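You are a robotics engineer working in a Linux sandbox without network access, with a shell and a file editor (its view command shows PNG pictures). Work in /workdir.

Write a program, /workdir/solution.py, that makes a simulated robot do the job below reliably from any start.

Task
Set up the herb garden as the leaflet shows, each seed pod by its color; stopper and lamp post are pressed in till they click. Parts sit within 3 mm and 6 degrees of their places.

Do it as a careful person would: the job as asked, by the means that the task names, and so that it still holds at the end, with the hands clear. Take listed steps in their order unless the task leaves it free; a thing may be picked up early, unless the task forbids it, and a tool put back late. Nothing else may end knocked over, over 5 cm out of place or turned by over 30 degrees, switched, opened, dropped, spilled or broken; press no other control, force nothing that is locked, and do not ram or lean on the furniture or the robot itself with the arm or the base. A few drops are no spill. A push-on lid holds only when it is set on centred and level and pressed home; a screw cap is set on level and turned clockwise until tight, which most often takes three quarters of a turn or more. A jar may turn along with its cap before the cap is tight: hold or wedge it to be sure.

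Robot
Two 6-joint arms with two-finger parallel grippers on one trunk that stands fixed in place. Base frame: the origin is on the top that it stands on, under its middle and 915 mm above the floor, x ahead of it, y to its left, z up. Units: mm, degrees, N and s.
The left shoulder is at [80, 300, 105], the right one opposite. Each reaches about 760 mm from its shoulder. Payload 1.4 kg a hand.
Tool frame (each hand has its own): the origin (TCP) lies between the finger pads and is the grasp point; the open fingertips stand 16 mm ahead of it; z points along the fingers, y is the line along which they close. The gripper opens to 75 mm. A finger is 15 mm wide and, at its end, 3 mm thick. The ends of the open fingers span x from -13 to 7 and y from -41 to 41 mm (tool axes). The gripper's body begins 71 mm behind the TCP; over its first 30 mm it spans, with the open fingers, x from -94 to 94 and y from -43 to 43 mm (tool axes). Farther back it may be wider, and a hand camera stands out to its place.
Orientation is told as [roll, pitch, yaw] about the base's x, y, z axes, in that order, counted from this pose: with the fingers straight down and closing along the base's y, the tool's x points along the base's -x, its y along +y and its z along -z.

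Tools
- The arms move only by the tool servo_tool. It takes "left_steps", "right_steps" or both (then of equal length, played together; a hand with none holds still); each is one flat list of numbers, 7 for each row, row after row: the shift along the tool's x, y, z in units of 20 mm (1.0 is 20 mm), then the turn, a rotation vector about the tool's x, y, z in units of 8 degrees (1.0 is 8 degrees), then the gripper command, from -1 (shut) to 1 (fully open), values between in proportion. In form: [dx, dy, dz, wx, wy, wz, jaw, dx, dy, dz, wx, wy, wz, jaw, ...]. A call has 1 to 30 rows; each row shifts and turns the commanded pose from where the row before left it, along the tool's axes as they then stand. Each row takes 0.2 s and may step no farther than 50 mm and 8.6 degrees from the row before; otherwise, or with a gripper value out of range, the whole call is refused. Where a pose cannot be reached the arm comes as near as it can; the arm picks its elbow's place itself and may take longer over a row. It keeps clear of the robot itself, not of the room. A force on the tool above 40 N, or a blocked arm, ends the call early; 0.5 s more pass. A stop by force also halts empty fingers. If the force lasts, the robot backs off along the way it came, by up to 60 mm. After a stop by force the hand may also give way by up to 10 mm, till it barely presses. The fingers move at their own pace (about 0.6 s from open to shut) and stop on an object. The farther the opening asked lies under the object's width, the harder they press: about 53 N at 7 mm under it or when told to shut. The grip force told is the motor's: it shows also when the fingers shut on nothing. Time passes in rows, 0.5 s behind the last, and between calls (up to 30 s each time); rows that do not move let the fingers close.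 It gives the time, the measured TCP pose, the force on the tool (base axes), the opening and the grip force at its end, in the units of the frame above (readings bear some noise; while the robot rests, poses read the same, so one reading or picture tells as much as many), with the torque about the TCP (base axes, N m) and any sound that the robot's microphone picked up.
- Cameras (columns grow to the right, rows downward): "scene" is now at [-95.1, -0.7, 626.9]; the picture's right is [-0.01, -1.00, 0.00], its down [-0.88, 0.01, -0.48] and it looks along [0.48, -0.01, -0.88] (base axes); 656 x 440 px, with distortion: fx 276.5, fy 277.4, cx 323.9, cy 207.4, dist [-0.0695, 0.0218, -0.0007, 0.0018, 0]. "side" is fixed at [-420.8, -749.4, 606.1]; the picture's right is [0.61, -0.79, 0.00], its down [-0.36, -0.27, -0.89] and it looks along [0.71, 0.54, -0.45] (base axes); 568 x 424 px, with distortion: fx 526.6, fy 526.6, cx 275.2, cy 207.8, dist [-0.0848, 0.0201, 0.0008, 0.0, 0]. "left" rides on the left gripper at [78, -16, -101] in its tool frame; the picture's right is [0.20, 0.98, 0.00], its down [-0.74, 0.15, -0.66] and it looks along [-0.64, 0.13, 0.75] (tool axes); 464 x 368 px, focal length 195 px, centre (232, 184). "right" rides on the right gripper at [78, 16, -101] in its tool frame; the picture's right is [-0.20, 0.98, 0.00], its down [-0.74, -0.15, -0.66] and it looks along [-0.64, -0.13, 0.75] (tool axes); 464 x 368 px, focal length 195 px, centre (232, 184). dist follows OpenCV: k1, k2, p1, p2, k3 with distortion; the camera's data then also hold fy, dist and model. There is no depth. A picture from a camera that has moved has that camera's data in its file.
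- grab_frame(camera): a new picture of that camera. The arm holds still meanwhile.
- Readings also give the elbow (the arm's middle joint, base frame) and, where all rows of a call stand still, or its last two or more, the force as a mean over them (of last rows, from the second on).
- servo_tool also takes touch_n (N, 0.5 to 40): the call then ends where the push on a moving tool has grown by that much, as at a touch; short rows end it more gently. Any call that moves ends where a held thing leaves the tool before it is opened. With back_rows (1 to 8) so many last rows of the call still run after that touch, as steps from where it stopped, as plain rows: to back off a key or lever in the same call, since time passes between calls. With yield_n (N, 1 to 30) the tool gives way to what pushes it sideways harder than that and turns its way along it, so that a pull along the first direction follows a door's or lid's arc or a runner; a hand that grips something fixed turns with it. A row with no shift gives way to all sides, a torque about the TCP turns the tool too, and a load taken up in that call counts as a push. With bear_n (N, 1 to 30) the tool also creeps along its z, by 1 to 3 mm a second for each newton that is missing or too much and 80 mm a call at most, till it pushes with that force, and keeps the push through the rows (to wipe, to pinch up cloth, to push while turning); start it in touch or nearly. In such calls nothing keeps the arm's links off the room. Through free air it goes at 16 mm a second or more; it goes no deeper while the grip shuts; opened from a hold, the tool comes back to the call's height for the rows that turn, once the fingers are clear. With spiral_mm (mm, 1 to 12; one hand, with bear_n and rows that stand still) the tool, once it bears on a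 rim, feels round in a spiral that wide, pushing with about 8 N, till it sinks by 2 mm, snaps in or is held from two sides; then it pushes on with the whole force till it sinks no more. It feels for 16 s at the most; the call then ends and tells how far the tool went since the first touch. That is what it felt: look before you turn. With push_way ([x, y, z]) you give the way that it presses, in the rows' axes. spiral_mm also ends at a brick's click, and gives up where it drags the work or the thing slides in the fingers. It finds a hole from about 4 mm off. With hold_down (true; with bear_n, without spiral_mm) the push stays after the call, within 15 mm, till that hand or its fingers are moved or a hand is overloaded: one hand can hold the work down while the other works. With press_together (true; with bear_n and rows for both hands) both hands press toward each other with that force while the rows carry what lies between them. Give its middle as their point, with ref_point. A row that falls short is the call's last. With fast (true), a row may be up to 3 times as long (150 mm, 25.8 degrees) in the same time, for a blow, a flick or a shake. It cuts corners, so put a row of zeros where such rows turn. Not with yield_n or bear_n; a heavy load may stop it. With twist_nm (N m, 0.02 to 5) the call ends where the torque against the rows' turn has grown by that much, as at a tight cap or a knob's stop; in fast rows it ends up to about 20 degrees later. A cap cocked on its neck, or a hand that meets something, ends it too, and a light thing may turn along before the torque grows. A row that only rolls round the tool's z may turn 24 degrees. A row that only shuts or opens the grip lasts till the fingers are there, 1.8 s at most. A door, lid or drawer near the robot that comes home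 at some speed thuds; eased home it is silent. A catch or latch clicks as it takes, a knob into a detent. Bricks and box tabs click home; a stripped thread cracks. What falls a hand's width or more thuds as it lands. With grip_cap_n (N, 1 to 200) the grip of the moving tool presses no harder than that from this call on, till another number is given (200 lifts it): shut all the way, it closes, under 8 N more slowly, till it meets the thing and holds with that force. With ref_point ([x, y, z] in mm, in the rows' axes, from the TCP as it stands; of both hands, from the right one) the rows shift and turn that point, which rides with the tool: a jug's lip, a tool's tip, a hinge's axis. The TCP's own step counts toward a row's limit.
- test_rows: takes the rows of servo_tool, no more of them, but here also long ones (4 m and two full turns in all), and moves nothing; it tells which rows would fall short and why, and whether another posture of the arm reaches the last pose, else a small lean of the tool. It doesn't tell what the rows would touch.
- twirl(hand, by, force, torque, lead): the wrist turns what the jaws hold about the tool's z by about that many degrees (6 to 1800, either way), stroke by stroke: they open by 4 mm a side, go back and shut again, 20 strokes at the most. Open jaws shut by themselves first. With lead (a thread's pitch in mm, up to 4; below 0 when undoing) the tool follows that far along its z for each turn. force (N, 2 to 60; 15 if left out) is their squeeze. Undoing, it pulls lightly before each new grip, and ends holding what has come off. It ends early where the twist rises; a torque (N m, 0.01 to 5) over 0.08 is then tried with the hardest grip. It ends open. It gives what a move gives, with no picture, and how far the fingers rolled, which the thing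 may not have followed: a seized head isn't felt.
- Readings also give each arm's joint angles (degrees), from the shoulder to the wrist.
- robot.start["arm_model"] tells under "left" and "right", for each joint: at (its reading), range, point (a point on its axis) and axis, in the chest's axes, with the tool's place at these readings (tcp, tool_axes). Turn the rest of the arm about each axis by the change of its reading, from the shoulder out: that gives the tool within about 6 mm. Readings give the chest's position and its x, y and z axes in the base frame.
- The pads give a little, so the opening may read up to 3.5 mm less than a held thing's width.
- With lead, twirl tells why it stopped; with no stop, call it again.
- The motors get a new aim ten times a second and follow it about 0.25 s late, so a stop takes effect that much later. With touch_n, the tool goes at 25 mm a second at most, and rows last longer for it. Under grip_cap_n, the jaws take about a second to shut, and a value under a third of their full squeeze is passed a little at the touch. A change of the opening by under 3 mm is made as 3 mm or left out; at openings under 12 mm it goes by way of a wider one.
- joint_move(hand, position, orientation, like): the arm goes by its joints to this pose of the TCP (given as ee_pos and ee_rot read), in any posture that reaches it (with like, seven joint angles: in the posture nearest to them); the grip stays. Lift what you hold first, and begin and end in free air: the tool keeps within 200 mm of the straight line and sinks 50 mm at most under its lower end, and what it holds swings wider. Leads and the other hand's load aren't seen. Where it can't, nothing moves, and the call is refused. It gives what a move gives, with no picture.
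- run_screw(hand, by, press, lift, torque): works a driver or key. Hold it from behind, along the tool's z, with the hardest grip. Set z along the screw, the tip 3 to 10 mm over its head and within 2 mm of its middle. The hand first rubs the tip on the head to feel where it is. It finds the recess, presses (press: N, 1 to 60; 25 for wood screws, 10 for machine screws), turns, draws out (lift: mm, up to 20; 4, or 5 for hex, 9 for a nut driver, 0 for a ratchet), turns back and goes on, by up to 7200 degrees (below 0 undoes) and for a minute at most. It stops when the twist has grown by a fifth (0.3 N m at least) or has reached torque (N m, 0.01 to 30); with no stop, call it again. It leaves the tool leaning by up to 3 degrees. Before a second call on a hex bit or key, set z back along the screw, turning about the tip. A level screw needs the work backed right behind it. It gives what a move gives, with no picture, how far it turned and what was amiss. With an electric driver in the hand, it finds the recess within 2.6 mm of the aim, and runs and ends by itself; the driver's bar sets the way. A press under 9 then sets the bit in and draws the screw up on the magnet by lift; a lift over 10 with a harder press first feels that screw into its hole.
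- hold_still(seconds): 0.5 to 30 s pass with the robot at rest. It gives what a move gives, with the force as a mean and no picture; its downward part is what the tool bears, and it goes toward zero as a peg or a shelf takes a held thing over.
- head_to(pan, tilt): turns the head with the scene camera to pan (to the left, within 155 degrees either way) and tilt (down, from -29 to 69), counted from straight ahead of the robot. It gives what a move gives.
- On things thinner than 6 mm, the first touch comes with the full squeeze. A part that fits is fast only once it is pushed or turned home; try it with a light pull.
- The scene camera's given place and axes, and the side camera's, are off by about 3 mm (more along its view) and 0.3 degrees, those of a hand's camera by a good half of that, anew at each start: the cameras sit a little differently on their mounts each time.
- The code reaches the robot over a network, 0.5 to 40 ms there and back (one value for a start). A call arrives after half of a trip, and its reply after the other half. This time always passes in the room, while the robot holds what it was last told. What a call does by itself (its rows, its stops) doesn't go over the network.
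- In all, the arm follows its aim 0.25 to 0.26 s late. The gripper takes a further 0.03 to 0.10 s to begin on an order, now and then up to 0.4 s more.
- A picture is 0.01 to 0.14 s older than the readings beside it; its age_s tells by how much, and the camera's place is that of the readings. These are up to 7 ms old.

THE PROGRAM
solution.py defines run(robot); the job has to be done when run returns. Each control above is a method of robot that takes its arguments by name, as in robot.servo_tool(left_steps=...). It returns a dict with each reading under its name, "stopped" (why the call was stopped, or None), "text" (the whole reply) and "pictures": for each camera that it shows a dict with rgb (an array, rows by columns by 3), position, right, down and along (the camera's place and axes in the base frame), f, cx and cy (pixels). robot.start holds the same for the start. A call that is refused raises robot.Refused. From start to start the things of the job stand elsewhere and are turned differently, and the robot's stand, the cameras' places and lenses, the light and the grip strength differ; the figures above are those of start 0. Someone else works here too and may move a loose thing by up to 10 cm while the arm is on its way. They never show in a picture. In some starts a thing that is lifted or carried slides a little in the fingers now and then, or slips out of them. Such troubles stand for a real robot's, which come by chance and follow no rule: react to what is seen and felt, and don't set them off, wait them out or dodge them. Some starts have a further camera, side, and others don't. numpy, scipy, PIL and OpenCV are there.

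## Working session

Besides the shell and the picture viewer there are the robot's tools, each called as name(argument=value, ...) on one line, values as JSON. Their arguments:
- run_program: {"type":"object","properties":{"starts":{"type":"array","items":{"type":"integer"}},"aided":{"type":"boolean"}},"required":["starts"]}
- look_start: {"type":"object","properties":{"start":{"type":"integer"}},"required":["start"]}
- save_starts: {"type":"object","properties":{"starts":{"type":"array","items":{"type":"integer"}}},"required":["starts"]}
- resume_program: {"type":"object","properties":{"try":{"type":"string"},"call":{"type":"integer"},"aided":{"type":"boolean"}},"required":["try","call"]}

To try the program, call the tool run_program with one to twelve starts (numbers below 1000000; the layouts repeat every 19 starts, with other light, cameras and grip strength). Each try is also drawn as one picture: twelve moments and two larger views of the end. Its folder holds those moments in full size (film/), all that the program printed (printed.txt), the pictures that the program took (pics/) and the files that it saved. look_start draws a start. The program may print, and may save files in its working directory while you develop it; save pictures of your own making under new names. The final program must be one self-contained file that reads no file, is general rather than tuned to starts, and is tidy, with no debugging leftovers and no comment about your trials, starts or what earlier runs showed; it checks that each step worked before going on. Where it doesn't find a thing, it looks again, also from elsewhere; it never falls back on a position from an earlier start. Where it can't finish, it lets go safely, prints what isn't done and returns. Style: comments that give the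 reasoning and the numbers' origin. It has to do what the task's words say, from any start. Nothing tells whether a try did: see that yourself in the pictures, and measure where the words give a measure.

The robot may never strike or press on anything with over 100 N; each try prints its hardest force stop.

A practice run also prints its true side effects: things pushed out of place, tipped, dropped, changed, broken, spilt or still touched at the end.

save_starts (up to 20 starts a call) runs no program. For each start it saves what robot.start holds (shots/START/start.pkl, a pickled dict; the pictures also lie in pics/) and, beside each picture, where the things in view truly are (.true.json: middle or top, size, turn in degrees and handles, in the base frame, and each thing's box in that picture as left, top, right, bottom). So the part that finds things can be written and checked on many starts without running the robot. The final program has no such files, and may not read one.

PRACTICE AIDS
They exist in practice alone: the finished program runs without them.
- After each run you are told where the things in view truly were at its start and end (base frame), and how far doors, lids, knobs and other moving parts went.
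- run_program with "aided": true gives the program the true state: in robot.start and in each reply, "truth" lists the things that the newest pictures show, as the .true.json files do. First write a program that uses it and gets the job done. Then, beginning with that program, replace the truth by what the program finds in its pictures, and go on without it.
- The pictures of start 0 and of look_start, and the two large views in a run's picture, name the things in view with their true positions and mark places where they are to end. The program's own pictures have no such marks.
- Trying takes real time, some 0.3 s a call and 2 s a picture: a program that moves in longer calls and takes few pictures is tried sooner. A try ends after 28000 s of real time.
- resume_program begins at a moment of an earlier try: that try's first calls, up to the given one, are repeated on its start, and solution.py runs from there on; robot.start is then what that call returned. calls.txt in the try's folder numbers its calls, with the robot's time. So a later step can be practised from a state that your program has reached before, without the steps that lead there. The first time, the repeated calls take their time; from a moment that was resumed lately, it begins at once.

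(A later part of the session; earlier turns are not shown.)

```bash
cd /workdir && cat src/d_world.py
```

```text
# ----------------------------------------------------------------- the world

def spreads(shift, height, tilt, yaw):
    """Standard deviations for the six ways in which a pose can be off."""
    return np.array([shift, shift, height, tilt, tilt, yaw], float)


SWAY = spreads(1.6, 1.6, .4, .4)  # the part of a hand's error that changes with the posture
SHOVE = spreads(8, 0, 0, 5)  # the tank slides at 2 or 3 N, so a part that meets it may push it so far
TRAYS = 'mat', 'board'


class Node:
    """A frame whose pose within its parent is estimated: a thing, a hand or a camera."""

    def __init__(self, name, slot, parent, local):
        self.name, self.slot, self.parent, self.local = name, slot, parent, local
        self.blocks = SHAPES.get(name, [])
        self.round = name.split()[-1] in ('pod', 'dome', 'stopper', 'dipstick')
        self.located = False
        self.home = None  # once it has been lifted: where it can be set down again
        self.slack = None  # spreads and axes of a shift that may have happened unseen
        self.basis = np.eye(6)  # turns the node's six unknowns into a step of its pose

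    def shift(self, step):
        self.local = self.local @ nudge(step)

    @property
    def pose(self):
        return self.local if self.parent is None else self.parent.pose @ self.local

    @property
    def place(self):
        return self.pose[:3, 3]

    @property
    def level(self):
        """Level axes at its origin, in its own frame."""
        return inv(self.pose) @ flat(*self.place, yaw_of(self.pose))

    @property
    def lineage(self):
        """The node and all that it rides on."""
        return [self] + (self.parent.lineage if self.parent else [])

    @property
    def radius(self):
        return max(length(block.rim).max() for block in self.blocks)


class Joints(Node):
    """An arm's tool frame. Its six unknowns are the errors of the joints' readings."""

    def __init__(self, name, slot, parent, local):
        super().__init__(name, slot, parent, local)
        self.arm, self.errors, self.read = None, np.zeros(6), local

    def shift(self, step):
        """Adds to the errors, and follows the arm's present readings."""
        self.errors = self.errors + step
        self.local, jacobian, _ = self.arm.forward(self.arm.joints + self.errors)
        self.basis = np.kron(np.eye(2), self.local[:3, :3].T) @ jacobian


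class Estimate:
    """A Kalman filter over a tree of frames. Its state is a small step of each."""

    def __init__(self):
        self.nodes, self.covariance = [], np.zeros((0, 0))

    def add(self, name, parent=None, local=np.eye(4), spread=np.zeros(6), kind=Node):
        """Makes a node, with six more unknowns."""
        count = len(self.covariance)
        self.nodes.append(kind(name, slice(count, count + 6), parent, local))
        self.covariance = np.pad(self.covariance, (0, 6))
        self.loosen(self.nodes[-1], spread)
        return self.nodes[-1]

    def loosen(self, node, spread, axes=np.eye(4)):
        """Admits that a node may have moved, along axes given in its own frame."""
        step = adjoint(axes) * spread
        self.covariance[node.slot, node.slot] += step @ step.T

    def fade(self, node, share):
        """Keeps only a share of what is known of a node's step from its parent."""
        node.local = nudge(share * six(node.local))
        self.covariance[node.slot] *= share
        self.covariance[:, node.slot] *= share

    def put(self, node, parent, local, spread):
        """Forgets a node's pose and begins anew."""
        self.fade(node, 0)
        node.parent, node.local, node.located = parent, local, True
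        self.loosen(node, spread)

    def save(self):
        """All that is known, so that a fit can be tried and taken back."""
        return self.covariance.copy(), [dict(vars(node)) for node in self.nodes]

    def restore(self, saved):
        self.covariance = saved[0].copy()
        for node, state in zip(self.nodes, saved[1]):
            vars(node).update(state)

    def relative(self, node, other):
        """How the state moves a node against another, in the node's own axes."""
        rows, back = np.zeros((6, len(self.covariance))), inv(node.pose)
        for sign, chain in ((1, node.lineage), (-1, other.lineage if other else [])):
            for link in chain:
                rows[:, link.slot] += sign * adjoint(back @ link.pose) @ link.basis
        return rows

    def doubt(self, node, other):
        """The standard deviations of a node's pose against another."""
        rows = self.relative(node, other)
        return np.sqrt(np.diag(rows @ self.covariance @ rows.T).clip(0))

    def attach(self, node, parent):
        """From now on a node rides with another."""
        change = np.eye(len(self.covariance))
        change[node.slot] = self.relative(node, parent)
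        self.covariance = change @ self.covariance @ change.T
        node.parent, node.local = parent, inv(parent.pose) @ node.pose if parent else node.pose

    def update(self, rows, noise, information, evidence):
        """Takes in evidence on rows @ state + noise, given in information form."""
        prior = rows @ self.covariance @ rows.T + noise
        gain = self.covariance @ rows.T @ inv(np.eye(len(rows)) + information @ prior)
        step = gain @ evidence
        self.covariance -= gain @ information @ rows @ self.covariance
        self.covariance = (self.covariance + self.covariance.T) / 2
        for node in self.nodes:
            node.shift(step[node.slot])

    def constrain(self, node, other, mark, other_mark, spread):
        """Takes in that a frame marked on a node meets one marked on another, along its own axes."""
        information = np.diag(1 / np.square(spread))
        offset = six(inv(node.pose @ mark) @ other.pose @ other_mark)
        rows = adjoint(inv(mark)) @ self.relative(node, other)
        self.update(rows, np.zeros((6, 6)), information, information @ offset)


class World(Estimate):
    """Where the things, hands and cameras are, as far as the pictures have shown."""

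    def __init__(self, start, arms):
        super().__init__()
        self.arms, self.random = arms, np.random.default_rng(0)
        self.told, self.cameras, self.hands, self.counter = {}, {}, {}, {}
        self.told['scene'] = self.add('told')
        # The cameras' errors are the ones that the robot's description gives.
        self.cameras['scene'] = self.add('camera', self.told['scene'], spread=spreads(2.5, 4, .3, .3))
        self.mounts = {}
        for side, arm in arms.items():
            self.hands[side] = self.add('hand', self.add_joints(arm), spread=SWAY)
            self.mounts[side] = inv(arm.read) @ View(start['pictures'][side]).told
            self.cameras[side] = self.add('camera', self.hands[side], self.mounts[side], spreads(1.4, 2.2, .2, .2))
        self.things = [self.add(name) for name in [*SHAPES, *['dome'] * 4]]

    def add_joints(self, arm):
        """Adds an arm with its lasting errors, whose kinds and sizes were fitted to many pictures.

        It stands tipped back and sags at the shoulder. Each joint reads off by a constant,
        and a shift of the whole arm makes up for that where the TCP is straight ahead.
        """
        foot = frame(arm.pivots[0])
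        stand = self.add('stand', None, foot @ frame(turn=(0, -1, 0)) @ inv(foot))
        joints = self.told[arm.side] = self.add('joints', stand, arm.pose, kind=Joints)
        joints.arm = arm
        joints.shift(np.array([0, .85, .15, 0, 0, 0]))
        ahead = hand_pose((400, arm.pivots[0, 1], 110), 0, 0)
        errors = np.zeros((len(self.covariance), 6))
        errors[joints.slot] = np.diag([.6, .3, .4, 2.8, 2, 3.2])
        errors[stand.slot][:3] = -arm.forward(arm.solve(ahead)[0])[1][:3] @ errors[joints.slot]
        self.covariance += errors @ errors.T
        self.loosen(stand, spreads(2.5, 2, .35, .1), frame(ahead[:3, 3]))
        return joints

    def __getitem__(self, name):
        return next(thing for thing in self.things if thing.name == name)

    @property
    def known(self):
        return [thing for thing in self.things if thing.located]

    def riders(self, thing):
        """A thing and all that has been put into it."""
        return [other for other in self.known if thing in other.lineage]

    def follow_arms(self):
        """Takes over the arms' readings. A hand's error drifts as the arm travels."""
        for side, arm in self.arms.items():
            way = six(inv(self.told[side].read) @ arm.pose)
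            self.told[side].read = arm.pose
            self.told[side].shift(0)
            share = np.exp(-(length(way[:3]) + 4 * length(way[3:])) / 400)  # it is new after 400 mm or 100 degrees
            self.fade(self.hands[side], share)
            self.loosen(self.hands[side], SWAY * np.sqrt(1 - share ** 2))

    def joints_for(self, side, poses):
        """The joint angles to be read when a hand truly has these poses, and the misses."""
        arm, told = self.arms[side], self.told[side]
        true, miss = arm.solve(inv(told.parent.pose) @ poses @ inv(self.hands[side].local), spare=-3)
        read, further = arm.solve(arm.forward(true - told.errors)[0])
        return read, miss + further

    def hand_at(self, side, joints):
        """Where a hand truly is at these joint angles."""
        told = self.told[side]
        return told.parent.pose @ self.arms[side].forward(joints + told.errors)[0] @ self.hands[side].local

    def open(self, camera, picture):
        """Makes a view of a picture, and notes where its camera was."""
        view = View(picture)
        view.camera, view.name = self.cameras[camera], camera
        if camera == 'scene':
            self.told[camera].local = view.told
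            self.loosen(view.camera, spreads(.2, .2, .03, .03))
        else:
            self.arms[camera].settle(view.told @ inv(self.mounts[camera]))
        self.follow_arms()
        # The counter's colour is read off wherever it lies bare and in sight.
        bare = np.mgrid[0:450:15, -600:600:15, :1].reshape(3, -1).T.astype(float)
        for thing in self.known:
            bare = bare[thing.blocks[0].distance(at(inv(thing.pose), bare)) > 15]
        bare = at(inv(view.camera.pose), bare)
        bare = bare[in_sight(view, self.screens(view), bare)]
        if len(bare) > 60 or camera not in self.counter:
            self.counter[camera] = np.median(view.image[view.lookup(view.pixels(bare))], 0)
        view.counter = self.counter[camera]
        return view

    def robot_hulls(self, side, joints=None):
        """Corners of the convex pieces of an arm, as it stands or at these joint angles."""
        arm = self.arms[side]
        joints = arm.joints if joints is None else joints
        hand, pivots = self.hand_at(side, joints), arm.forward(joints)[2]
        ball = unit(np.array([way for way in itertools.product((-1., 0, 1), repeat=3) if any(way)]))
        links = [np.vstack([pivots[a] + radius * ball, pivots[b] + radius * ball])  # upper arm, forearm, wrist
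                 for a, b, radius in ((0, 2, 55), (2, 3, 45), (3, 5, 45))]
        return [at(hand, hull) for hull in hand_hulls(arm.width, side)] + links

    def screens(self, view, apart=None):
        """What may hide things in a view, as planes in the camera's frame."""
        eye, found = view.camera.pose, []
        for side in self.arms:
            for hull in self.robot_hulls(side):
                planes = ConvexHull(at(inv(eye), hull)).equations * (1, 1, 1, -1)
                planes[:, 3] += 2  # the hull's own edge must not be taken for a thing's
                if (planes[:, 3] < 0).any():  # else the camera is inside it
                    found.append((planes, 0))
        for thing in self.known:
            pose = inv(eye) @ thing.pose
            for block in thing.blocks:
                if block.solid and thing is not apart:
                    normals = block.planes[:, :3] @ pose[:3, :3].T
                    found.append((np.c_[normals, block.planes[:, 3] + normals @ pose[:3, 3]], 1.5 + 2 * block.bevel))
        return found

    def outline(self, view, thing):
        """What a view should show of a thing."""
        return Outline(view, thing.blocks, inv(view.camera.pose) @ thing.pose, self.screens(view, thing))

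    def observe(self, view):
        """Fits all things in a view: first the well known ones together, then the others singly."""
        tank = self['tank']
        loose = [thing for thing in self.known if thing.slack or self.doubt(thing, tank)[:2].max() > 3]
        settled = [thing for thing in self.known if thing not in loose]
        slacks = [(self.hands[view.name], 3 * SWAY, np.eye(4))] if view.name in self.hands else []
        self.weigh(view, settled, slacks + [(tank, SHOVE, np.eye(4))] * (tank in settled))
        for thing in sorted(loose, key=lambda thing: -thing.radius):
            self.weigh(view, [thing], [(thing, *thing.slack)] if thing.slack else [])

    def weigh(self, view, things, slacks):
        """Fits things, and lets a node be farther off than thought if they then fit clearly better.

        Two fits to the same edges differ by a few hundredths, so .06 is a true gain.
        """
        before = self.save()
        self.align(view, things)
        for node, spread, axes in slacks:
            score, fits, best = view.score(*things), dict(view.fits), self.save()
            if node in fits or not node.blocks:
                self.restore(before)
                self.loosen(node, spread, axes)
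                if self.align(view, things) and view.score(*things) > score + .06:
                    note('      weigh', node.name, '%.2f -> %.2f' % (score, view.score(*things)))
                    continue
                self.restore(best)
                view.fits = fits

    def align(self, view, things, again=True):
        """Fits the outlines of things to a view's edges, learns from it and tells whether they fit."""
        outlines = {thing: self.outline(view, thing) for thing in things}
        outlines = {thing: line for thing, line in outlines.items() if line.weights.sum() > max(5, line.whole / 10)}
        if not outlines:
            return False
        poses = [inv(view.camera.pose) @ thing.pose for thing in outlines]
        lines = list(outlines.values())
        # Each thing has seven unknowns: a step of its pose, and how far its edges seem
        # to lie outside it, as blur and glare make them do. A fit is never perfect, so
        # each view adds an error of its own, of about a tenth of a pixel.
        rows = np.vstack([np.pad(self.relative(thing, view.camera), ((0, 1), (0, 0))) for thing in outlines])
        noise = np.diag(np.concatenate([[*[.08 + .1 * pose[2, 3] / view.focal[0]] * 3, .1, .1, .1, .25]
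                                        for pose in poses]) ** 2)
        prior = rows @ self.covariance @ rows.T + noise
        steps = self.guess(view, lines, prior)
        moved = max(length(line.motion @ step[:6]).mean() for line, step in zip(lines, steps))
        for width in (1.8, 1.2, .8):  # how many pixels from the outline an edge still counts
            information, evidence = np.zeros_like(prior), np.zeros_like(steps)
            matches = []
            for line, pose, step in zip(lines, poses, steps):
                line.place(pose @ nudge(step[:6]))
                slope = np.c_[(line.normals[:, None] @ line.motion)[:, 0], np.ones(len(line.points))]
                places, strengths = view.crossings(line, round(2 * width) + 1)
                matches.append((slope, places + (slope[:, :6] @ step[:6])[:, None], strengths))
            for _ in range(4):
                for i, (line, (slope, places, strengths)) in enumerate(zip(lines, matches)):
                    misses = places - (slope @ steps[i])[:, None]
                    pull = strengths / (1 + (misses / width) ** 2) ** 2
                    best = np.arange(len(pull)), pull.argmax(1)
                    weights = line.weights * pull[best]
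                    # An edge is placed to 0.3 pixels, but a long one no better than 40 points.
                    weights *= min(1, 40 / max(weights.sum(), 1)) / .3 ** 2
                    information[7 * i:7 * i + 7, 7 * i:7 * i + 7] = slope.T @ (weights[:, None] * slope)
                    evidence[i] = slope.T @ (weights * places[best])
                steps = prior @ np.linalg.solve(np.eye(len(prior)) + information @ prior, evidence.ravel())
                steps = steps.reshape(-1, 7)
        fits = {thing: (np.average(view.edginess(line, line.pixels, 1), weights=line.weights), line.weights.sum())
                for thing, line in outlines.items()}
        view.fits.update(fits)
        if not view.confirms(*things):
            return False  # any few that seem to fit do so by chance
        trusted = np.repeat([score > FAINT for score, _ in fits.values()], 7)
        covariance = self.covariance.copy()
        self.update(rows, noise, information * trusted, evidence.ravel() * trusted)
        if again and moved > 3:
            # What hides what has changed with so long a step: fit once more from here.
            self.covariance = covariance
            return self.align(view, things, again=False)
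        return True

    def guess(self, view, lines, prior):
        """The steps that put outlines roughly on their edges, found by trying many."""
        sizes, ways = np.linalg.eigh(prior)
        root = ways * np.sqrt(sizes.clip(0))
        motions = [line.motion @ root[7 * i:7 * i + 6] for i, line in enumerate(lines)]
        # Only the few ways that shift pixels noticeably need to be tried.
        flow = np.concatenate(motions).reshape(-1, len(root))
        shifts, ways = np.linalg.eigh(flow.T @ flow / len(flow) * 2)
        ways = ways[:, shifts > .4 ** 2][:, -6:]
        if not ways.size:
            return np.zeros((len(lines), 7))
        reach = np.sqrt(shifts[-ways.shape[1]:])
        tries = self.random.normal(size=(int(np.clip(150 * np.prod(reach.clip(1)), 150, 2500)), len(reach))) * 1.3
        tries[0] = 0
        for blur in (3, 2, 1, 1):  # from coarse to fine, each round varies the eight best
            if blur == 1 or reach[-1] > blur:
                score = -(tries ** 2).sum(1) / 2
                total = sum(line.weights.sum() for line in lines)
                for line, motion in zip(lines, motions):
                    pixels = line.pixels + np.moveaxis(motion @ ways @ tries.T, -1, 0)
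                    score += view.likeness(line, pixels, blur) @ line.weights * min(1, 30 / total)
                best = tries[np.argsort(-score)[:8]]
                jitter = self.random.normal(size=(30, *best.shape)) * np.minimum(.6 * blur / reach, .5)
                tries = np.vstack([best, *(best + jitter)])
        return (root @ ways @ best[0]).reshape(-1, 7)

    def rate(self, view, thing, poses, shifts=np.zeros(3)):
        """For each pose of a thing and each shift: how clearly its edges show, summed, and over how many points."""
        back, screens, sums = inv(view.camera.pose), self.screens(view, thing), []
        for pose in poses:
            line = Outline(view, thing.blocks, back @ pose, screens)
            pixels = view.pixels(at(back, at(pose, line.points) + shifts[..., None, :]))
            sums.append(np.broadcast_arrays(view.edginess(line, pixels, 1) @ line.weights, line.weights.sum()))
        return np.swapaxes(sums, 0, 1)

    def support(self, thing, places):
        """The height at which a loose thing stands at each of these places."""
        heights = np.zeros(len(places))
        for other in self.known:
            if other.name in TRAYS and thing.name not in TRAYS or other.name == 'deck' and thing.name == 'dome':
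                over = other.blocks[0].distance(at(inv(other.pose), places) * (1, 1, 0) + 3 * UP) < 0
                heights[over] = TRAY_TOP if other.name in TRAYS else other.place[2] + DECK_TOP
        return heights

    def search(self, view, thing, centre, reach, rest):
        """The likeliest pose of a thing within reach of a place, in one way of resting, and its score."""
        back = inv(view.camera.pose)
        blocks = thing.blocks + [block.moved(at(inv(thing.pose), rider.place))
                                 for rider in self.riders(thing) if rider is not thing for block in rider.blocks]
        lying = abs(rest[2, 2]) < .9
        yaw, swing = (0, 180) if lying else (yaw_of(thing.pose), 40) if thing.located else (0, 90)
        scale = length(at(back, centre)) / view.focal[0]  # mm a pixel
        # A large thing can be found in a blurred picture. A lying one has to be, or the tries would be too many.
        coarse = int(np.clip(thing.radius / scale / 10, 1 + lying, 5))
        step = 1.6 * coarse * scale
        turn = 20 if lying else 0 if thing.round else min(np.degrees(step / thing.radius), 12)
        grid = np.arange(-reach, reach, step)
        tries = np.array(list(itertools.product(grid, grid, np.arange(-swing, swing, turn) if turn else [0])))
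        tries = tries[length(tries[:, :2]) < reach] + (*centre[:2], yaw)
        jitter = np.array([step, step, turn]) / 2
        others = [other for other in self.known if thing not in other.lineage and other.name not in TRAYS
                  and other.parent not in self.hands.values()]
        for blur in (coarse, (coarse + 1) // 2, 1, 1):
            feet = np.c_[tries[:, :2], self.support(thing, tries * (1, 1, 0))]
            # It stands between the robot and the leaflet, and beside or over other things, not within them.
            keep = (feet[:, 0] > 100) & (feet[:, 0] < BACK + 20) & view.shows(at(back, feet))
            for other in others:
                body = other.blocks[0]
                local = at(inv(other.pose), feet)
                keep &= (body.distance(local * (1, 1, 0) + body.top * UP) > 6) | (local[:, 2] > max(body.top - 8, 2))
            tries, feet = tries[keep], feet[keep]
            if not len(tries):
                return None, 0
            # An outline changes slowly with the pose, so tries that lie near share one.
            scores, near = np.zeros(len(tries)), scale * view.focal[0] / 4
            _, groups = np.unique(np.round(tries / (near, near, 20)), axis=0, return_inverse=True)
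            for group in range(groups.max() + 1):
                chosen = np.flatnonzero(groups == group)
                middle = back @ flat(*feet[chosen].mean(0), tries[chosen, 2].mean()) @ rest
                line = Outline(view, blocks, middle)
                line.keep(slice(None, None, 1 + len(line.points) // (60 if blur > 1 else 150)))
                line.place(middle)
                x, y, z = at(rest, line.points).T
                spin = np.exp(1j * np.radians(tries[chosen, 2:])) * (x + 1j * y)
                turned = np.stack(np.broadcast_arrays(spin.real, spin.imag, z), -1)
                points = at(back, turned + feet[chosen, None])
                likeness = view.likeness(line, view.pixels(points), blur) * view.shows(points)
                scores[chosen] = likeness @ line.weights / line.weights.sum()
            order = np.argsort(-scores)[:25]
            found = flat(*feet[order[0]], tries[order[0], 2]) @ rest, scores[order[0]]
            tries = np.vstack([tries[order], *(tries[order] + self.random.normal(size=(25, len(order), 3)) * jitter)])
            jitter = jitter / 2
        return found
```

```bash
cd /workdir && cat dev/hook.py dev/x12.py; cat build.py; sed -n 1,191p src/b_shapes.py | grep -n -i -A14 'dome\|def tipped' | head -120; sed -n 262,266p src/g_job.py; sed -n 240,264p src/g_job.py
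```

```text
# ---- development hook (not part of the final program)
import io as _io, zlib as _zl, pickle as _pickle, time as _time, os as _os, traceback as _tb
np.set_printoptions(precision=1, suppress=True, linewidth=170)
_out = None
def tilt_of(pose): return np.degrees(np.arccos(np.clip(pose[2, 2], -1, 1)))
def note(*a, force=None):
    if force:
        s, r = force; s.force = np.array(r.get(s.side + '_mean force', r[s.side + '_contact_force'])); return
    print(*a, file=_out, flush=True)
class _Pk(_pickle.Pickler):
    def persistent_id(s, o):
        if o is REC: return 'robot'
        if isinstance(o, type) and o.__name__ in globals() and globals()[o.__name__] is o and o.__module__ == Gardener.__module__: return 'c:' + o.__name__
        if isinstance(o, Node) and 0: return None
        if isinstance(o, Step): return 'p:%d' % STEPS.index(o)
        if type(o) is list and len(o) and type(o[0]) is Block: return 's:' + next(k for k, v in SHAPES.items() if v is o)
    def reducer_override(s, o):
        if type(o).__module__ == Gardener.__module__ and type(o).__name__ in ('Gardener', 'Arm', 'World', 'Node', 'Joints', 'Thing'):
            return object.__new__, (type(o),), o.__dict__
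        return NotImplemented
class _Un(_pickle.Unpickler):
    def persistent_load(s, p): return REC if p == 'robot' else globals()[p[2:]] if p[0] == 'c' else STEPS[int(p[2:])] if p[0] == 'p' else SHAPES[p[2:]]
def checkpoint(g, tag=None):
    n = BASE + REC.n
    try:
        with open('state_%d.pkl' % n, 'wb') as f: _Pk(f).dump(g)
    except Exception as e: note('no checkpoint', e)
    note('## call', n, 't %.0f' % (_time.time() - T0))
    if STOP is not None and len(g.done) >= STOP: raise SystemExit
class _Rec:
    def __init__(s, robot):
        s.r = robot; s.start = robot.start; s.Refused = robot.Refused; s.n = 0; s.truth = None
    def __getattr__(s, name):
        def call(**k):
            s.n += 1
            r = getattr(s.r, name)(**k); s.last = r
            if name == 'grab_frame': s.truth = r.get('truth'); s.tn = s.n
            extra = [l for l in r['text'].split('\n') if not l.startswith(('t:', 'left_', 'right_', 'chest', 'head pan', 'left joints', 'right joints')) and l]
            if extra and name != 'grab_frame': note('      text:', ' | '.join(extra)[:400])
            return r
        return call
_look = Gardener.look
def _seen(g, camera, *a, **k):
    n = BASE + REC.n + 1; _os.makedirs('lk', exist_ok=True)
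    b = _io.BytesIO(); _Pk(b).dump(g)
    v = _look(g, camera, *a, **k)
    p = dict(REC.last['pictures'][camera]); p['rgb'] = cv2.imencode('.jpg', p['rgb'], [cv2.IMWRITE_JPEG_QUALITY, 96, cv2.IMWRITE_JPEG_SAMPLING_FACTOR, cv2.IMWRITE_JPEG_SAMPLING_FACTOR_444])[1]
    px = np.vstack([np.zeros((0, 2))] + [g.world.outline(v, t).pixels for t in g.world.known]).astype(np.float32)
    with open('lk/%d.pkl' % n, 'wb') as f: _pickle.dump((_zl.compress(b.getvalue(), 3), camera, p, REC.truth, px), f)
    REC.view = v
    note('   look %d %s' % (n, camera), ' '.join('%s %.2f' % (t.name.split()[0], s) for t, (s, w) in v.fits.items() if s < .25 and w > 25 or t.parent in g.world.hands.values()), '| all %.2f' % (sum(s * w for s, w in v.fits.values()) / max(1, sum(w for s, w in v.fits.values()))))
    return v
Gardener.look = _seen
_run = run
def run(robot):
    global _out, REC, T0, BASE
    _out = open('out.txt', 'w'); REC = _Rec(robot); T0 = _time.time(); c = _time.process_time(); BASE = 0
    try:
        if RESUME and robot.start['t'] > 1:
            BASE = int(RESUME.split('_')[-1][:-4]); g = _Un(open(RESUME, 'rb')).load()
            globals().get('FIX', id)(g)
            work(g)
        else: _run(REC)
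    except SystemExit: pass
    except Exception: note(_tb.format_exc()); print(_tb.format_exc()[-400:])
    finally: print('calls', REC.n, 'real %.0f cpu %.0f' % (_time.time() - T0, _time.process_time() - c))

def _show(e, tag):
    extra = ''
    if REC.truth and REC.n == REC.tn:
        t = [x for x in REC.truth if e.part.name.split()[-1] in x['name']]
        t = min(t, key=lambda x: length(np.array(x['centre']) - e.part.place), default=None)
        if t: extra = 'TRUE %s z%d t%d y%d' % (t['centre'][:2], t['foot_top_z'][0], t['tilt'], t['yaw'] + 90)
    if tag in ('released', 'UNSEEN'): extra += ' sc%.2f' % REC.view.score(e.part)
    note('  ', tag, e.offset, e.arm.force, extra)
Errand.show = _show

# stroke statistics: a held dome enters a pod many times, at various turns
import json as _js
NAME = {'green': 'basil', 'red': 'chili', 'yellow': 'dill', 'purple': 'thyme', 'blue': 'mint'}
LIMIT = 3300
def state(e):
    e.look(); t = REC.last['truth']
    pods = {x['name'].split()[0]: x for x in t if 'seed' in x['name'] and x['centre'][1] > -200}
    own = pods[NAME[e.base.name.split()[0]]]
    d = min((x for x in t if 'dome' in x['name']), key=lambda x: length(np.array(x['centre']) - e.part.place - 14 * UP))
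    return dict(pods={k: x['yaw'] for k, x in pods.items()}, own=own['yaw'], yaw=d['yaw'], tilt=d['tilt'], d=(np.array(d['centre']) - own['centre']).tolist())
def strokes(e, log, rng):
    e.part.slack = None; spin0 = e.spin; way = rng.choice([-1, 1]); entry = e.step.entry
    e.glide(e.over(entry + 8), step=3); last = state(e)
    while _time.time() - T0 < LIMIT:
        if not -38 < e.spin + way * 7.5 - spin0 < 46: way = -way
        rel = last['yaw'] - last['own'] + way * 7.5
        turn = way * 7.5 + round(rel / 7.5) * 7.5 - rel; rel = round(rel / 7.5) * 7.5
        e.spin += turn
        tilt, speed = rng.choice([0, 0, 4]), rng.choice([1.5, 1.5, 4])
        e.dither = rng.normal(size=2) * .4
        az = rng.uniform(0, 2 * np.pi); lean = frame(turn=(tilt * np.cos(az), tilt * np.sin(az), 0))
        def over(h): return e.lined_up(h + tilt * .25, 0, 0) @ lean @ flat(yaw=e.spin) @ inv(e.part.local)
        for h in (3.5, 2, 1.5, 1.5):
            e.glide(over(entry + h), step=1.5 if h < 3 else 3)
            if length(e.offset[:2]) < 1.4 and e.offset[2] < entry + 3 + tilt * .25: break
        off = e.offset
        ok = e.glide(over(1.5), step=speed, push=0); low = e.offset
        ok = ok and e.glide(over(entry + 2), over(1.5), over(entry + 6), step=speed)
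        if not ok: e.glide(over(entry + 8), step=3); e.arm.sync()
        now = state(e)
        print(_js.dumps(dict(pod=e.base.name[:-4], rel=float(rel), after=wrap(now['yaw'] - now['own']), spin=float(e.spin), tilt=int(tilt), speed=float(speed), off=off.round(1).tolist(), low=low.round(1).tolist(), ok=bool(ok),
              own=wrap(now['own'] - last['own']), others=sum(abs(wrap(now['pods'][k] - last['pods'][k])) for k in now['pods'] if k in last['pods']) - abs(wrap(now['own'] - last['own'])),
              t=now['tilt'], d=now['d'], n=REC.n)), file=log, flush=True)
        last = now
        if abs(now['tilt'] - tilt) > 4 or length(np.array(now['d'][:2])) > 6: return
def work(g):
    log = open('strokes.txt', 'w'); rng = np.random.default_rng(int(abs(REC.start['left_ee_pos'][0]) * 10))
    persist(functools.partial(Turning, g, TURN)); persist(functools.partial(Errand, g, STEPS[1]))
    for step in STEPS[4:8]: note('==', step.part); persist(functools.partial(Errand, g, step))
    for step in (STEPS[9], STEPS[12], STEPS[10], STEPS[11], STEPS[9])[::1]:
        if _time.time() - T0 > LIMIT - 200: break
        note('==', step.part, step.base); e = Dropping(g, step)
        try:
            g.make_room('right'); e.grasp(); e.lift(); e.carry(False); strokes(e, log, rng)
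            if _time.time() - T0 > LIMIT: break
        except Trouble as t:
            note('!! TROUBLE', t); print(_js.dumps(dict(pod=e.base.name[:-4], trouble=str(t), spin=float(e.spin), n=REC.n)), file=log, flush=True)
        try: e.glide(raised(e.hand, 25), step=4); e.abandon()
        except Trouble: pass
        g.world.put(e.part, g.world['mat'], np.eye(4), np.zeros(6)); e.part.located = False
    raise SystemExit
#!/usr/bin/env python
# build.py [final] [stop=N] [resume=RUN:CALL]
import sys,glob,re
opt=dict(a.split('=') if '=' in a else (a,1) for a in sys.argv[1:])
s=''.join(open(f).read() for f in sorted(glob.glob('/workdir/src/[a-z]_*.py')))
if 'final' in opt:
    s=''.join(l for l in s.splitlines(True) if not re.match(r'\s*(note|checkpoint|self\.show)\(',l))
else:
    res=None
    if 'resume' in opt:
        r,c=opt['resume'].split(':');res=glob.glob('/workdir/runs/%s*'%r)[0]+'/state_%s.pkl'%c
    s+=open('/workdir/dev/hook.py').read()+'STOP=%s\nRESUME=%r\n'%(opt.get('stop'),res)
    if 'exp' in opt: s+=open('/workdir/dev/%s.py'%opt['exp']).read()
open('/workdir/solution.py','w').write(s);compile(s,'solution.py','exec');print(len(s.splitlines()),'lines')
124:POD_RING, POD_FLOOR, POD_TOP = 33.2, 40, 47  # a pod hangs by its ring, and the dome stands on its floor
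125:DOME_MIDDLE = 14  # half its height
126-POD_HOLES = {'green': (-30, 70), 'red': (-30, 0), 'yellow': (-30, -70),
127-             'purple': (26, 45), 'blue': (26, -45)}
128-STOPPER_HOLE, DIPSTICK_HOLE = (44, 88), (44, -88)
129-STANDS = {'dipstick': (78, 40), 'post': (78.2, 110.2)}  # sleeves on the mat that hold these upright
130-
131-SHAPES = {
132-    'tank': [  # outside and inside of the tub, the cradle and the socket; then the four walls
133-        Block((69.5, 115), (0, TANK_TOP), radius=4, bevel=1, edges='ts', solid=False, tone='white'),
134-        Block((66.6, 112.1), (TANK_FLOOR, TANK_TOP), bevel=1, edges='t', hole=True),
135-        Block((19.8, 24), (TANK_FLOOR, 13.2), (CRADLE_X, 0), edges='tb', solid=False, shade=-1),
136-        Block((16.7, 20.9), (TANK_FLOOR, 13.2), (CRADLE_X, 0), edges='tb', hole=True),
137-        Block((11.8, 17.1), (0, 75.4), (SOCKET_X, 0), edges='ts', solid=False),
138-        Block((7.5, 12.5), (20, 75.4), (SOCKET_X, 0), edges='T', hole=True, shade=1),
139-        *(Block((1.5, 115), (0, TANK_TOP), (x, 0), edges='') for x in (68, -68)),
--
167:    'dome': [
168-        disc(14.95, (0, 28.1), bevel=10, edges='t', tone='glass'),
169-        disc(14.95, (0, 18), edges='Bs', tone='glass')],
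170-    **{colour + ' pod': [
171-        disc(19.1, (POD_RING, 46.6), bevel=.3, tone=colour),
172-        disc(15.4, (POD_FLOOR, 44.8), edges='T', hole=True),
173-        disc(14.1, (0, POD_RING), bevel=.5, taper=2, edges='bs', tone='black', shade=-1)]
174-       for colour in POD_HOLES}}
175-
176-
177:def tipped(tilt, rise, aside=0, way=0):
178:    """A dome's pose against an upright one's, when it is tilted one way and its middle is shifted up and that way."""
179:    return flat(z=DOME_MIDDLE + rise, yaw=way) @ frame((aside, 0, 0), (0, tilt, 0)) @ flat(z=-DOME_MIDDLE, yaw=-way)
180-
181-
182-def hand_hulls(opening, side):
183-    """Corners of the two fingers, the gripper's body and its camera, in the tool frame.
184-
185-    The finger's wedge was measured in pictures of one hand taken by the other.
186-    """
187-    finger = np.array([(7, 0, 16), (-3, 0, 16), (7, 3, 16), (-3, 3, 16), (7, 0, -70), (7, 26, -62),
188-                       (7, 26, -70), (-98, 0, -47), (-98, 0, -65), (-98, 26, -55)]) + (0, opening / 2, 0)
189-    body = np.array(list(itertools.product((-98, 7), (-48, 48), (-62, -170))))
190-    camera = np.array(list(itertools.product((7, 100), (-25, 25), (-88, -125))))
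191-    return [finger, finger * (1, -1, 1), body, camera + (0, -16 if side == 'left' else 16, 0)]
    def gauge(self, views):
        """Finds the ends of a long part, whose sides look the same however far it has slid along them."""
        shifts = np.arange(-40., 21)
        poses = [self.part.pose @ flat(z=shift) for shift in shifts]
        sums = sum(self.world.rate(view, self.part, poses) for view in views)
                lowered = gardener.bulk(self.side, self.world.joints_for(self.side, self.over(0))[0])
                gardener.watch(other, raised(self.seat @ self.nose, step.entry)[:3, 3], 160, 0, lowered)
                self.eyes = [other, self.side]
                self.world.loosen(self.part, np.array([1.5, 0, 1.5, 0, 1, 0]), inv(self.part.local))
            if self.sees_tank():
                self.show('hover')
                return
            next(sightings)

    def sees_tank(self):
        """Looks. Returns whether the tank shows where it is thought to be, or close by."""
        world, tank = self.world, self.world['tank']
        world.loosen(tank, spreads(1, 0, 0, .3))
        views, riders = self.look_again(), world.riders(tank)
        if self.step.part == 'post' and views:
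            self.gauge(views)
        if any(view.confirms(*riders) for view in views):
            return True
        note('   ask the head')
        self.gardener.face(tank.place)  # a large part may hide the tank from the hand that holds it
        return self.gardener.look('scene').confirms(*riders)

    def gauge(self, views):
        """Finds the ends of a long part, whose sides look the same however far it has slid along them."""
        shifts = np.arange(-40., 21)
```

```bash
cd /workdir && cat src/e_arm.py; cat src/c_view.py
```

```text
# ---------------------------------------------------------------------- arms

class Trouble(Exception):
    """Something did not work out."""


class Arm:
    """One arm's kinematics and motions, in terms of the angles that it reads.

    Each joint is a spring that drags its link against dry friction, so a link stays
    put while its command is within a band round it. The figures were measured by
    pressing on the counter and by watching small steps with the hand's camera.
    """

    JOINTS = [0, 1, 3, 4, 5, 6]  # the third of the seven told joints does not exist
    STIFFNESS = np.radians([80, 80, 80, 10, 10, 10])  # N m a degree
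    BACKLASH = np.array([.15, 0, 0, 0, .1, .1])  # gravity takes it out of the three others

    def __init__(self, robot, side):
        self.robot, self.side = robot, side
        model = robot.start['arm_model'][side]
        chest = from_axes(robot.start['chest position'], robot.start['chest axes'])
        self.zero = np.array(model['at'])[self.JOINTS]
        self.limits = np.array(model['range'])[self.JOINTS].T
        self.limits[0, 2] = 33  # with a straighter elbow the wrist no longer follows its command
        self.axes = unit(np.array(model['axis'])[self.JOINTS]) @ chest[:3, :3].T
        self.pivots = at(chest, np.array(model['point'])[self.JOINTS])
        self.tool = chest @ from_axes(model['tcp'], model['tool_axes'])
        self.twists = np.zeros((6, 4, 4))
        for twist, axis, pivot in zip(self.twists, self.axes, self.pivots):
            twist[:3] = np.c_[skew(axis), np.cross(pivot, axis)]
        self.joints, self.clicked, self.partner = self.zero, False, None
        self.holding = 0  # the width of what the fingers hold
        self.take(robot.start)
        self.aim = self.read  # the commanded pose, which the rows step on from
        self.astray = False  # after a stop, it is only surely known once synced in free air
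        self.jaw, self.push = 1., np.zeros(6)
        # The friction bands' middles and half widths are kept up to date as it moves.
        self.middle, self.band = np.zeros(6), np.array([.35, 1, .8, .7, .65, .55])

    def take(self, reply):
        """Notes the readings of a reply."""
        turn = Rotation.from_euler('xyz', reply[self.side + '_ee_rot'], degrees=True)
        self.settle(frame(reply[self.side + '_ee_pos'], turn.as_rotvec(degrees=True)) @ HAND_DOWN)
        self.width = reply[self.side + '_width']
        self.clicked |= 'snap' in reply['text'] or 'click' in reply['text']
        note(force=(self, reply))

    def settle(self, read):
        """Notes the read pose. The motors' angles follow from it finer than they are told."""
        motors = self.solve(read, spare=None)[0]
        self.joints = np.clip(self.joints, motors - self.BACKLASH, motors + self.BACKLASH)
        self.read, self.pose = read, self.forward(self.joints)[0]

    def forward(self, joints):
        """Tool poses, Jacobians and pivots for one set or a stack of joint angles."""
        angle = np.radians(joints - self.zero)[..., None, None]
        turns = np.eye(4) + np.sin(angle) * self.twists + (1 - np.cos(angle)) * (self.twists @ self.twists)
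        links = np.stack(list(itertools.accumulate(np.moveaxis(turns, -3, 0), np.matmul)), -3)
        pose = links[..., 5, :, :] @ self.tool
        axes = (links[..., :3, :3] @ self.axes[..., None])[..., 0]
        pivots = (links[..., :3, :3] @ self.pivots[..., None])[..., 0] + links[..., :3, 3]
        shifts = np.radians(np.cross(axes, pose[..., None, :3, 3] - pivots))
        return pose, np.swapaxes(np.concatenate([shifts, axes], -1), -1, -2), pivots

    def solve(self, poses, spare=2.5):
        """Joint angles for one pose or a stack, and by how much they miss (mm + degrees).

        Each joint keeps spare degrees from its limit, where the place is kept and the
        orientation gives way. Without spare, the posture next to the present one is meant.
        """
        goals = poses.reshape(-1, 4, 4)
        joints = np.tile(self.joints, (len(goals), 1))
        if spare is not None:
            # Start from the elbow-up posture that is turned toward the goal.
            wrists = at(goals, at(inv(self.tool), self.pivots[5])) - self.pivots[0]
            bearing = np.degrees(np.arctan2(wrists[:, 1], wrists[:, 0]))
            heading = np.degrees(np.arctan2(-goals[:, 0, 1], goals[:, 1, 1]))
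            joints[:] = [0, 15, 70, 55, 90, 0]
            joints[:, 0] = bearing * self.axes[0, 2]
            joints[:, 5] = np.clip(wrap(bearing - heading), -100, 100) * (self.axes[5] @ self.tool[:3, 2])
        low, high = (-360, 360) if spare is None else self.limits + [[spare], [-spare]]
        weight = np.array([1, 1, 1, .5, .5, .5])
        for _ in range(40):  # damped least squares, without the joints that press on a limit
            pose, jacobian, _ = self.forward(joints)
            error = six(goals @ inv(pose))
            error[:, :3] = goals[:, :3, 3] - pose[:, :3, 3]
            step = np.zeros_like(joints)
            for _ in range(2):
                free = ~((joints <= low) & (step < 0) | (joints >= high) & (step > 0))
                rows = jacobian * weight[:, None] * free[:, None]
                normal = rows.swapaxes(1, 2) @ rows + 1e-3 * np.eye(6)
                step = np.linalg.solve(normal, rows.swapaxes(1, 2) @ (error * weight)[..., None])[..., 0]
            joints = np.clip(joints + step * 15 / np.maximum(abs(step).max(1), 15)[:, None], low, high)
            if abs(step).max() < .003:
                break
        miss = length(error[:, :3]) + length(error[:, 3:])
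        return joints.reshape(poses.shape[:-2] + (6,)), miss.reshape(poses.shape[:-2])

    def sweep(self, start, end):
        """Joint angles from one posture to another, easing in and out."""
        way = self.forward(np.linspace(start, end, 9))[0]
        steps = six(inv(way[:-1]) @ way[1:])
        # Easing makes the longest row 1.6 times the mean, which is then still within a row's limits.
        count = int(max(length(steps[:, :3]).sum() / 25, length(steps[:, 3:]).sum() / 4.5)) + 2
        share = (1 - np.cos(np.linspace(0, np.pi, count + 1)[1:, None])) / 2
        return start + share * (end - start)

    def follow(self, path, push=None):
        """Moves through joint angles, leading each joint by its friction.

        A joint that is not to move is commanded to the middle of its band, where the
        command's jitter cannot shift it. With push, the springs are wound up as well.
        """
        way, anchor, idle, orders = np.zeros(6), self.joints, np.full(6, np.inf), []
        # The shoulder's friction grows with its load; its band is kept for a reach of 350 mm.
        loads = np.ones((len(path), 6))
        loads[:, 1] = length(self.forward(path)[0][:, :2, 3] - self.pivots[0, :2]).clip(200) / 350
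        for joints, load in zip(path, loads):
            moved = abs(joints - anchor) > .1
            way, anchor = np.where(moved, np.sign(joints - anchor), way), np.where(moved, joints, anchor)
            idle = np.where(moved, 0, idle + 1)
            orders.append(joints + self.middle + way * self.band * load)
        if push is not None:
            orders = orders + np.linspace(self.push, push + np.zeros(6), len(path) + 1)[1:]
        self.push = np.zeros(6) + (0 if push is None else push)
        self.joints = path[-1] - way  # so that the links end trailing their motors
        arrived = self.command(self.forward(np.array(orders))[0])
        if push is None and arrived and abs(path[-1] - self.joints).max() < 3:
            # What the joints fall short of a free move corrects their bands, a little at a time.
            short = np.clip(path[-1] - self.joints, -.6, .6) * (idle < 4)
            self.middle = np.clip(self.middle + .25 * short, -2, 2)
            self.band = np.clip(self.band + .3 * way * short, .2, 2)
        return arrived

    def wind_up(self, point, force):
        """How far the commands must lead the joints for a force at a point of the tool."""
        pose, jacobian, _ = self.forward(self.joints)
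        wrench = np.r_[np.degrees(force), np.cross(pose[:3, :3] @ point, force)] / 1000
        return jacobian.T @ wrench / self.STIFFNESS

    def command(self, poses, **options):
        """Sends the commanded pose through these poses. Returns whether nothing stopped it."""
        rows, aim = [], self.aim
        for pose in [*poses, poses[-1], poses[-1]]:  # two still rows let the arm come to rest
            # A row may step 50 mm and 8.6 degrees at most.
            way = six(inv(aim) @ pose)
            for left in range(int(max(length(way[:3]) / 48, length(way[3:]) / 8.3)) + 1, 0, -1):
                step = np.round(six(inv(aim) @ pose) / left, 6)
                aim = aim @ nudge(step)
                rows.append([*step[:3] / 20, *step[3:] / 8, self.jaw])
        for first in range(0, len(rows), 30):
            steps = np.ravel(rows[first:first + 30]).tolist()
            reply = self.robot.servo_tool(**{self.side + '_steps': steps}, **options)
            self.take(reply)
            self.aim, stopped = aim, reply['stopped'] or 'out of reach' in reply['text']
            if stopped:  # a stop resets the commands of both arms
                self.partner.sync()
                self.sync()
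                self.astray = True
                break
        if self.holding and self.width < self.holding - 5:  # the pads give by 3.5 mm at most
            self.holding = 0
            raise Trouble('it slipped out of the fingers')
        return not stopped

    def sync(self):
        """Sets the commanded pose to the read one, where it is not known."""
        self.aim, self.astray, self.middle, self.push = self.read, False, np.zeros(6), np.zeros(6)
        turn = Rotation.from_matrix((self.aim @ HAND_DOWN)[:3, :3]).as_euler('xyz', degrees=True)
        try:
            place = self.aim[:3, 3].tolist()
            self.take(self.robot.joint_move(hand=self.side, position=place, orientation=turn.tolist()))
        except self.robot.Refused as refusal:
            print('The', self.side, 'arm goes on from where it is:', refusal)

    def grip(self, opening, **options):
        """Moves the fingers toward an opening in mm, with the arm relaxed."""
        relaxed = self.forward(self.joints + self.middle)[0]
        self.push = np.zeros(6)
        self.command([relaxed])
        self.set_jaw(opening)
        self.holding = 0
        self.command([relaxed], **options)

    def set_jaw(self, opening):
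        """The opening that the fingers take up during the next motion."""
        self.jaw = float(np.clip(opening / 37.5 - 1, -1, 1))


# ------------------------------------------------------------------ pictures

# Colours in View.image's channels, less the counter's colour, which takes out the
# exposure and the colour cast. They are medians over pictures under many lights.
TONES = {'white': (0, -.09, -.14), 'black': (-1.2, -.05, -.12), 'slate': (-.6, -.06, -.12),
         'glass': (-.2, -.02, -.1), 'mat': (-.3, -.19, -.03), 'wood': (-.32, .22, .32),
         'teal': (-.63, -.73, -.49), 'orange': (-.36, .35, .38), 'green': (-.76, -.5, .13),
         'red': (-.95, .87, .36), 'yellow': (-.33, .12, .65), 'purple': (-.74, .33, -.33),
         'blue': (-.7, -.36, -.51)}
# On its own edges an outline scores about .5. Laid anywhere else, it scores up to .2.
CHANCE, FAINT, CLEAR = .2, .25, .35


def blurred(image, sigma):
    return cv2.GaussianBlur(image, (0, 0), sigma)


class View:
    """A picture, prepared for finding edges and colours. Points are in the camera's frame."""

    def __init__(self, picture):
        self.told = from_axes(picture['position'], [picture['right'], picture['down'], picture['along']])
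        self.focal = np.array([picture['f'], picture.get('fy', picture['f'])])
        self.centre = np.array([picture['cx'], picture['cy']]) - .5
        self.dist = picture.get('dist')
        self.size = np.array(picture['rgb'].shape[1::-1])
        # Logarithms make an edge equally strong in sun and shade. The three channels
        # are lightness, red against green, and yellow against blue.
        logs = np.log(blurred(picture['rgb'].astype(np.float32), .6) + 25)  # the 25 quiets the grain in the dark
        self.image = logs @ np.array([[.3, 1, .4], [.5, -1, .4], [.2, 0, -.8]], np.float32)
        self.name = self.camera = self.counter = None  # the camera and the counter's colour, set by World.open
        self.maps = {}
        self.fits = {}  # for each fitted thing: how clearly its edges show, and how many points

    def score(self, *things):
        """By how much things fit better than by chance, which favours short outlines."""
        fits = np.array([self.fits[thing] for thing in things if thing in self.fits]).reshape(-1, 2)
        count = max(fits[:, 1].sum(), 1)
        return fits.prod(1).sum() / count - CHANCE - .7 / np.sqrt(count)

    def confirms(self, *things):
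        return self.score(*things) > 0

    def refutes(self, *things):
        """Whether things fit badly although enough of their outlines is in sight."""
        return sum(self.fits[thing][1] for thing in things if thing in self.fits) > 40 and self.score(*things) < -.04

    def pixels(self, points):
        """Projects points, with OpenCV's lens model."""
        x, y = (points[..., i] / np.maximum(points[..., 2], 1) for i in (0, 1))
        if self.dist is not None:
            k1, k2, p1, p2, _ = self.dist
            r2 = np.minimum(x * x + y * y, 4)
            gain = 1 + k1 * r2 + k2 * r2 * r2
            x, y = (x * gain + 2 * p1 * x * y + p2 * (r2 + 2 * x * x),
                    y * gain + 2 * p2 * x * y + p1 * (r2 + 2 * y * y))
        return np.stack([x, y], -1) * self.focal + self.centre

    def shows(self, points):
        """Which points lie within the picture."""
        pixels = self.pixels(points)
        return ((pixels > 4) & (pixels < self.size - 5)).all(-1) & (points[..., 2] > 20)

    def lookup(self, pixels):
        """Row and column of the nearest pixels, to index a map with."""
        index = np.clip(pixels + .5, 0, self.size - 1).astype(int)
        return index[..., 1], index[..., 0]

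    def edge_map(self, blur):
        """How clearly an edge faces each of eight ways at each pixel; 0 on speckle."""
        if blur not in self.maps:
            image = blurred(self.image, blur / 2)
            dx, dy = (cv2.Sobel(image, -1, *way) * max(1, blur / 2) / 8 for way in ((1, 0), (0, 1)))
            rise = np.array([length(dx * np.cos(a) + dy * np.sin(a)) for a in np.arange(8) * np.pi / 8], np.float32)
            rise -= np.roll(rise, 4, 0)
            # A step of 4 % a pixel counts half, and no edge more than one, however strong.
            self.maps[blur] = np.array([blurred(layer / (abs(layer) + .04), blur * .7) for layer in rise])
        return self.maps[blur]

    def tone_map(self, tone):
        """How well each pixel has a colour, from 0 to 1. Strong colours vary more."""
        if tone not in self.maps:
            mean = np.array(TONES[tone])
            spread = np.array([.35, 0, 0]) + np.array([0, 1, 1]) * (.07 + .25 * length(mean[1:]))
            self.maps[tone] = np.exp(-length((self.image - self.counter - mean) / spread) ** 2 / 2)
        return self.maps[tone]

    def edginess(self, outline, pixels, blur):
        """How clearly an edge runs along an outline at each of these pixels."""
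        way = np.round(np.arctan2(outline.normals[:, 1], outline.normals[:, 0]) * 8 / np.pi).astype(int) % 8
        return self.edge_map(blur)[(way, *self.lookup(pixels))]

    def likeness(self, outline, pixels, blur):
        """How much the picture looks like an outline at these pixels, in edges and colour."""
        score = self.edginess(outline, pixels, blur)
        for tone in set(outline.tones) - {''}:
            own = outline.tones == tone
            step = (1 + blur) * outline.normals[own]
            inside, outside = (self.tone_map(tone)[self.lookup(pixels[..., own, :] + way * step)] for way in (-1, 1))
            score[..., own] = score[..., own] * (.4 + .6 * inside) + .5 * (inside - outside) + .3 * (inside - .5)
        return score

    def crossings(self, outline, reach):
        """Offsets and strengths of the edges that cross the normals of an outline."""
        offsets = np.arange(-reach - 1, reach + 1.01, .5)
        normals, profile = outline.normals[:, None], 0
        for aside in (-1.2, 0, 1.2):  # a mean along the edge, against the grain
            grid = outline.pixels[:, None] + offsets[:, None] * normals + aside * normals[..., ::-1] * (1, -1)
            profile += cv2.remap(self.image, grid.astype(np.float32), None, cv2.INTER_CUBIC,
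                                 borderMode=cv2.BORDER_REPLICATE) / 3
        change = profile[:, 2:] - profile[:, :-2]
        rise = length(change) * (change[..., 0] * outline.shades[:, None] <= 0)
        before, here, after = rise[:, :-2], rise[:, 1:-1], rise[:, 2:]
        peak = (here > before) & (here >= after) & (here > .015)
        # A parabola through three samples places the peak between them.
        places = offsets[2:-2] + (before - after) / 4 / np.where(peak, before - 2 * here + after, -1)
        return places, np.where(peak, here / (here + .05), 0)


class Outline:
    """The edges of a shape that a camera can see, at a pose in the camera's frame."""

    def __init__(self, view, blocks, pose, screens=()):
        eye = inv(pose)[:3, 3]
        columns = []
        for block in blocks:
            points, along, out, shades = block.outline(eye)
            keep = np.ones(len(points), bool)
            for other in blocks:
                if other.solid and other is not block and not (block.hole and other.holds(block)):
                    keep &= ~behind(other.planes, eye, points, 1.5 + 2 * other.bevel)
            extra = np.full(len(points), block.spacing), np.full(len(points), block.tone or '', 'U8')
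            columns.append([column[keep] for column in (points, along, out, shades, *extra)])
        self.view = view
        self.points, self.along, self.out, self.shades, self.spacings, self.tones = map(np.concatenate, zip(*columns))
        self.place(pose)
        self.whole = self.weights.sum()  # with nothing in the way
        if screens:
            self.keep(in_sight(view, screens, at(pose, self.points)))
            self.place(pose)

    def keep(self, chosen):
        """Drops all but the chosen points."""
        for name in ('points', 'along', 'out', 'shades', 'spacings', 'tones'):
            setattr(self, name, getattr(self, name)[chosen])

    def place(self, pose):
        """Projects the points, and notes how their pixels move with a step of the pose."""
        seen = at(pose, self.points)
        self.pixels = self.view.pixels(seen)
        shift = np.stack([(self.view.pixels(seen + .1 * axis) - self.pixels) / .1 for axis in pose[:3, :3].T], -1)
        self.motion = np.concatenate([shift, np.radians(np.cross(self.points[:, None], shift))], -1)
        along, out = ((shift @ way[..., None])[..., 0] for way in (self.along, self.out))
        across = unit(along)[:, ::-1] * (1, -1)
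        self.normals = across * np.sign((across * out).sum(1))[:, None]
        # Points less than 3 pixels apart tell much the same, so they share one weight.
        self.weights = np.minimum(length(along) * self.spacings / 3, 1)


def in_sight(view, screens, points):
    """Which points are in the picture and not hidden. A screen is (planes, depth)."""
    clear = view.shows(points)
    for planes, depth in screens:
        clear[clear] = ~behind(planes, np.zeros(3), points[clear], depth)
    return clear
```

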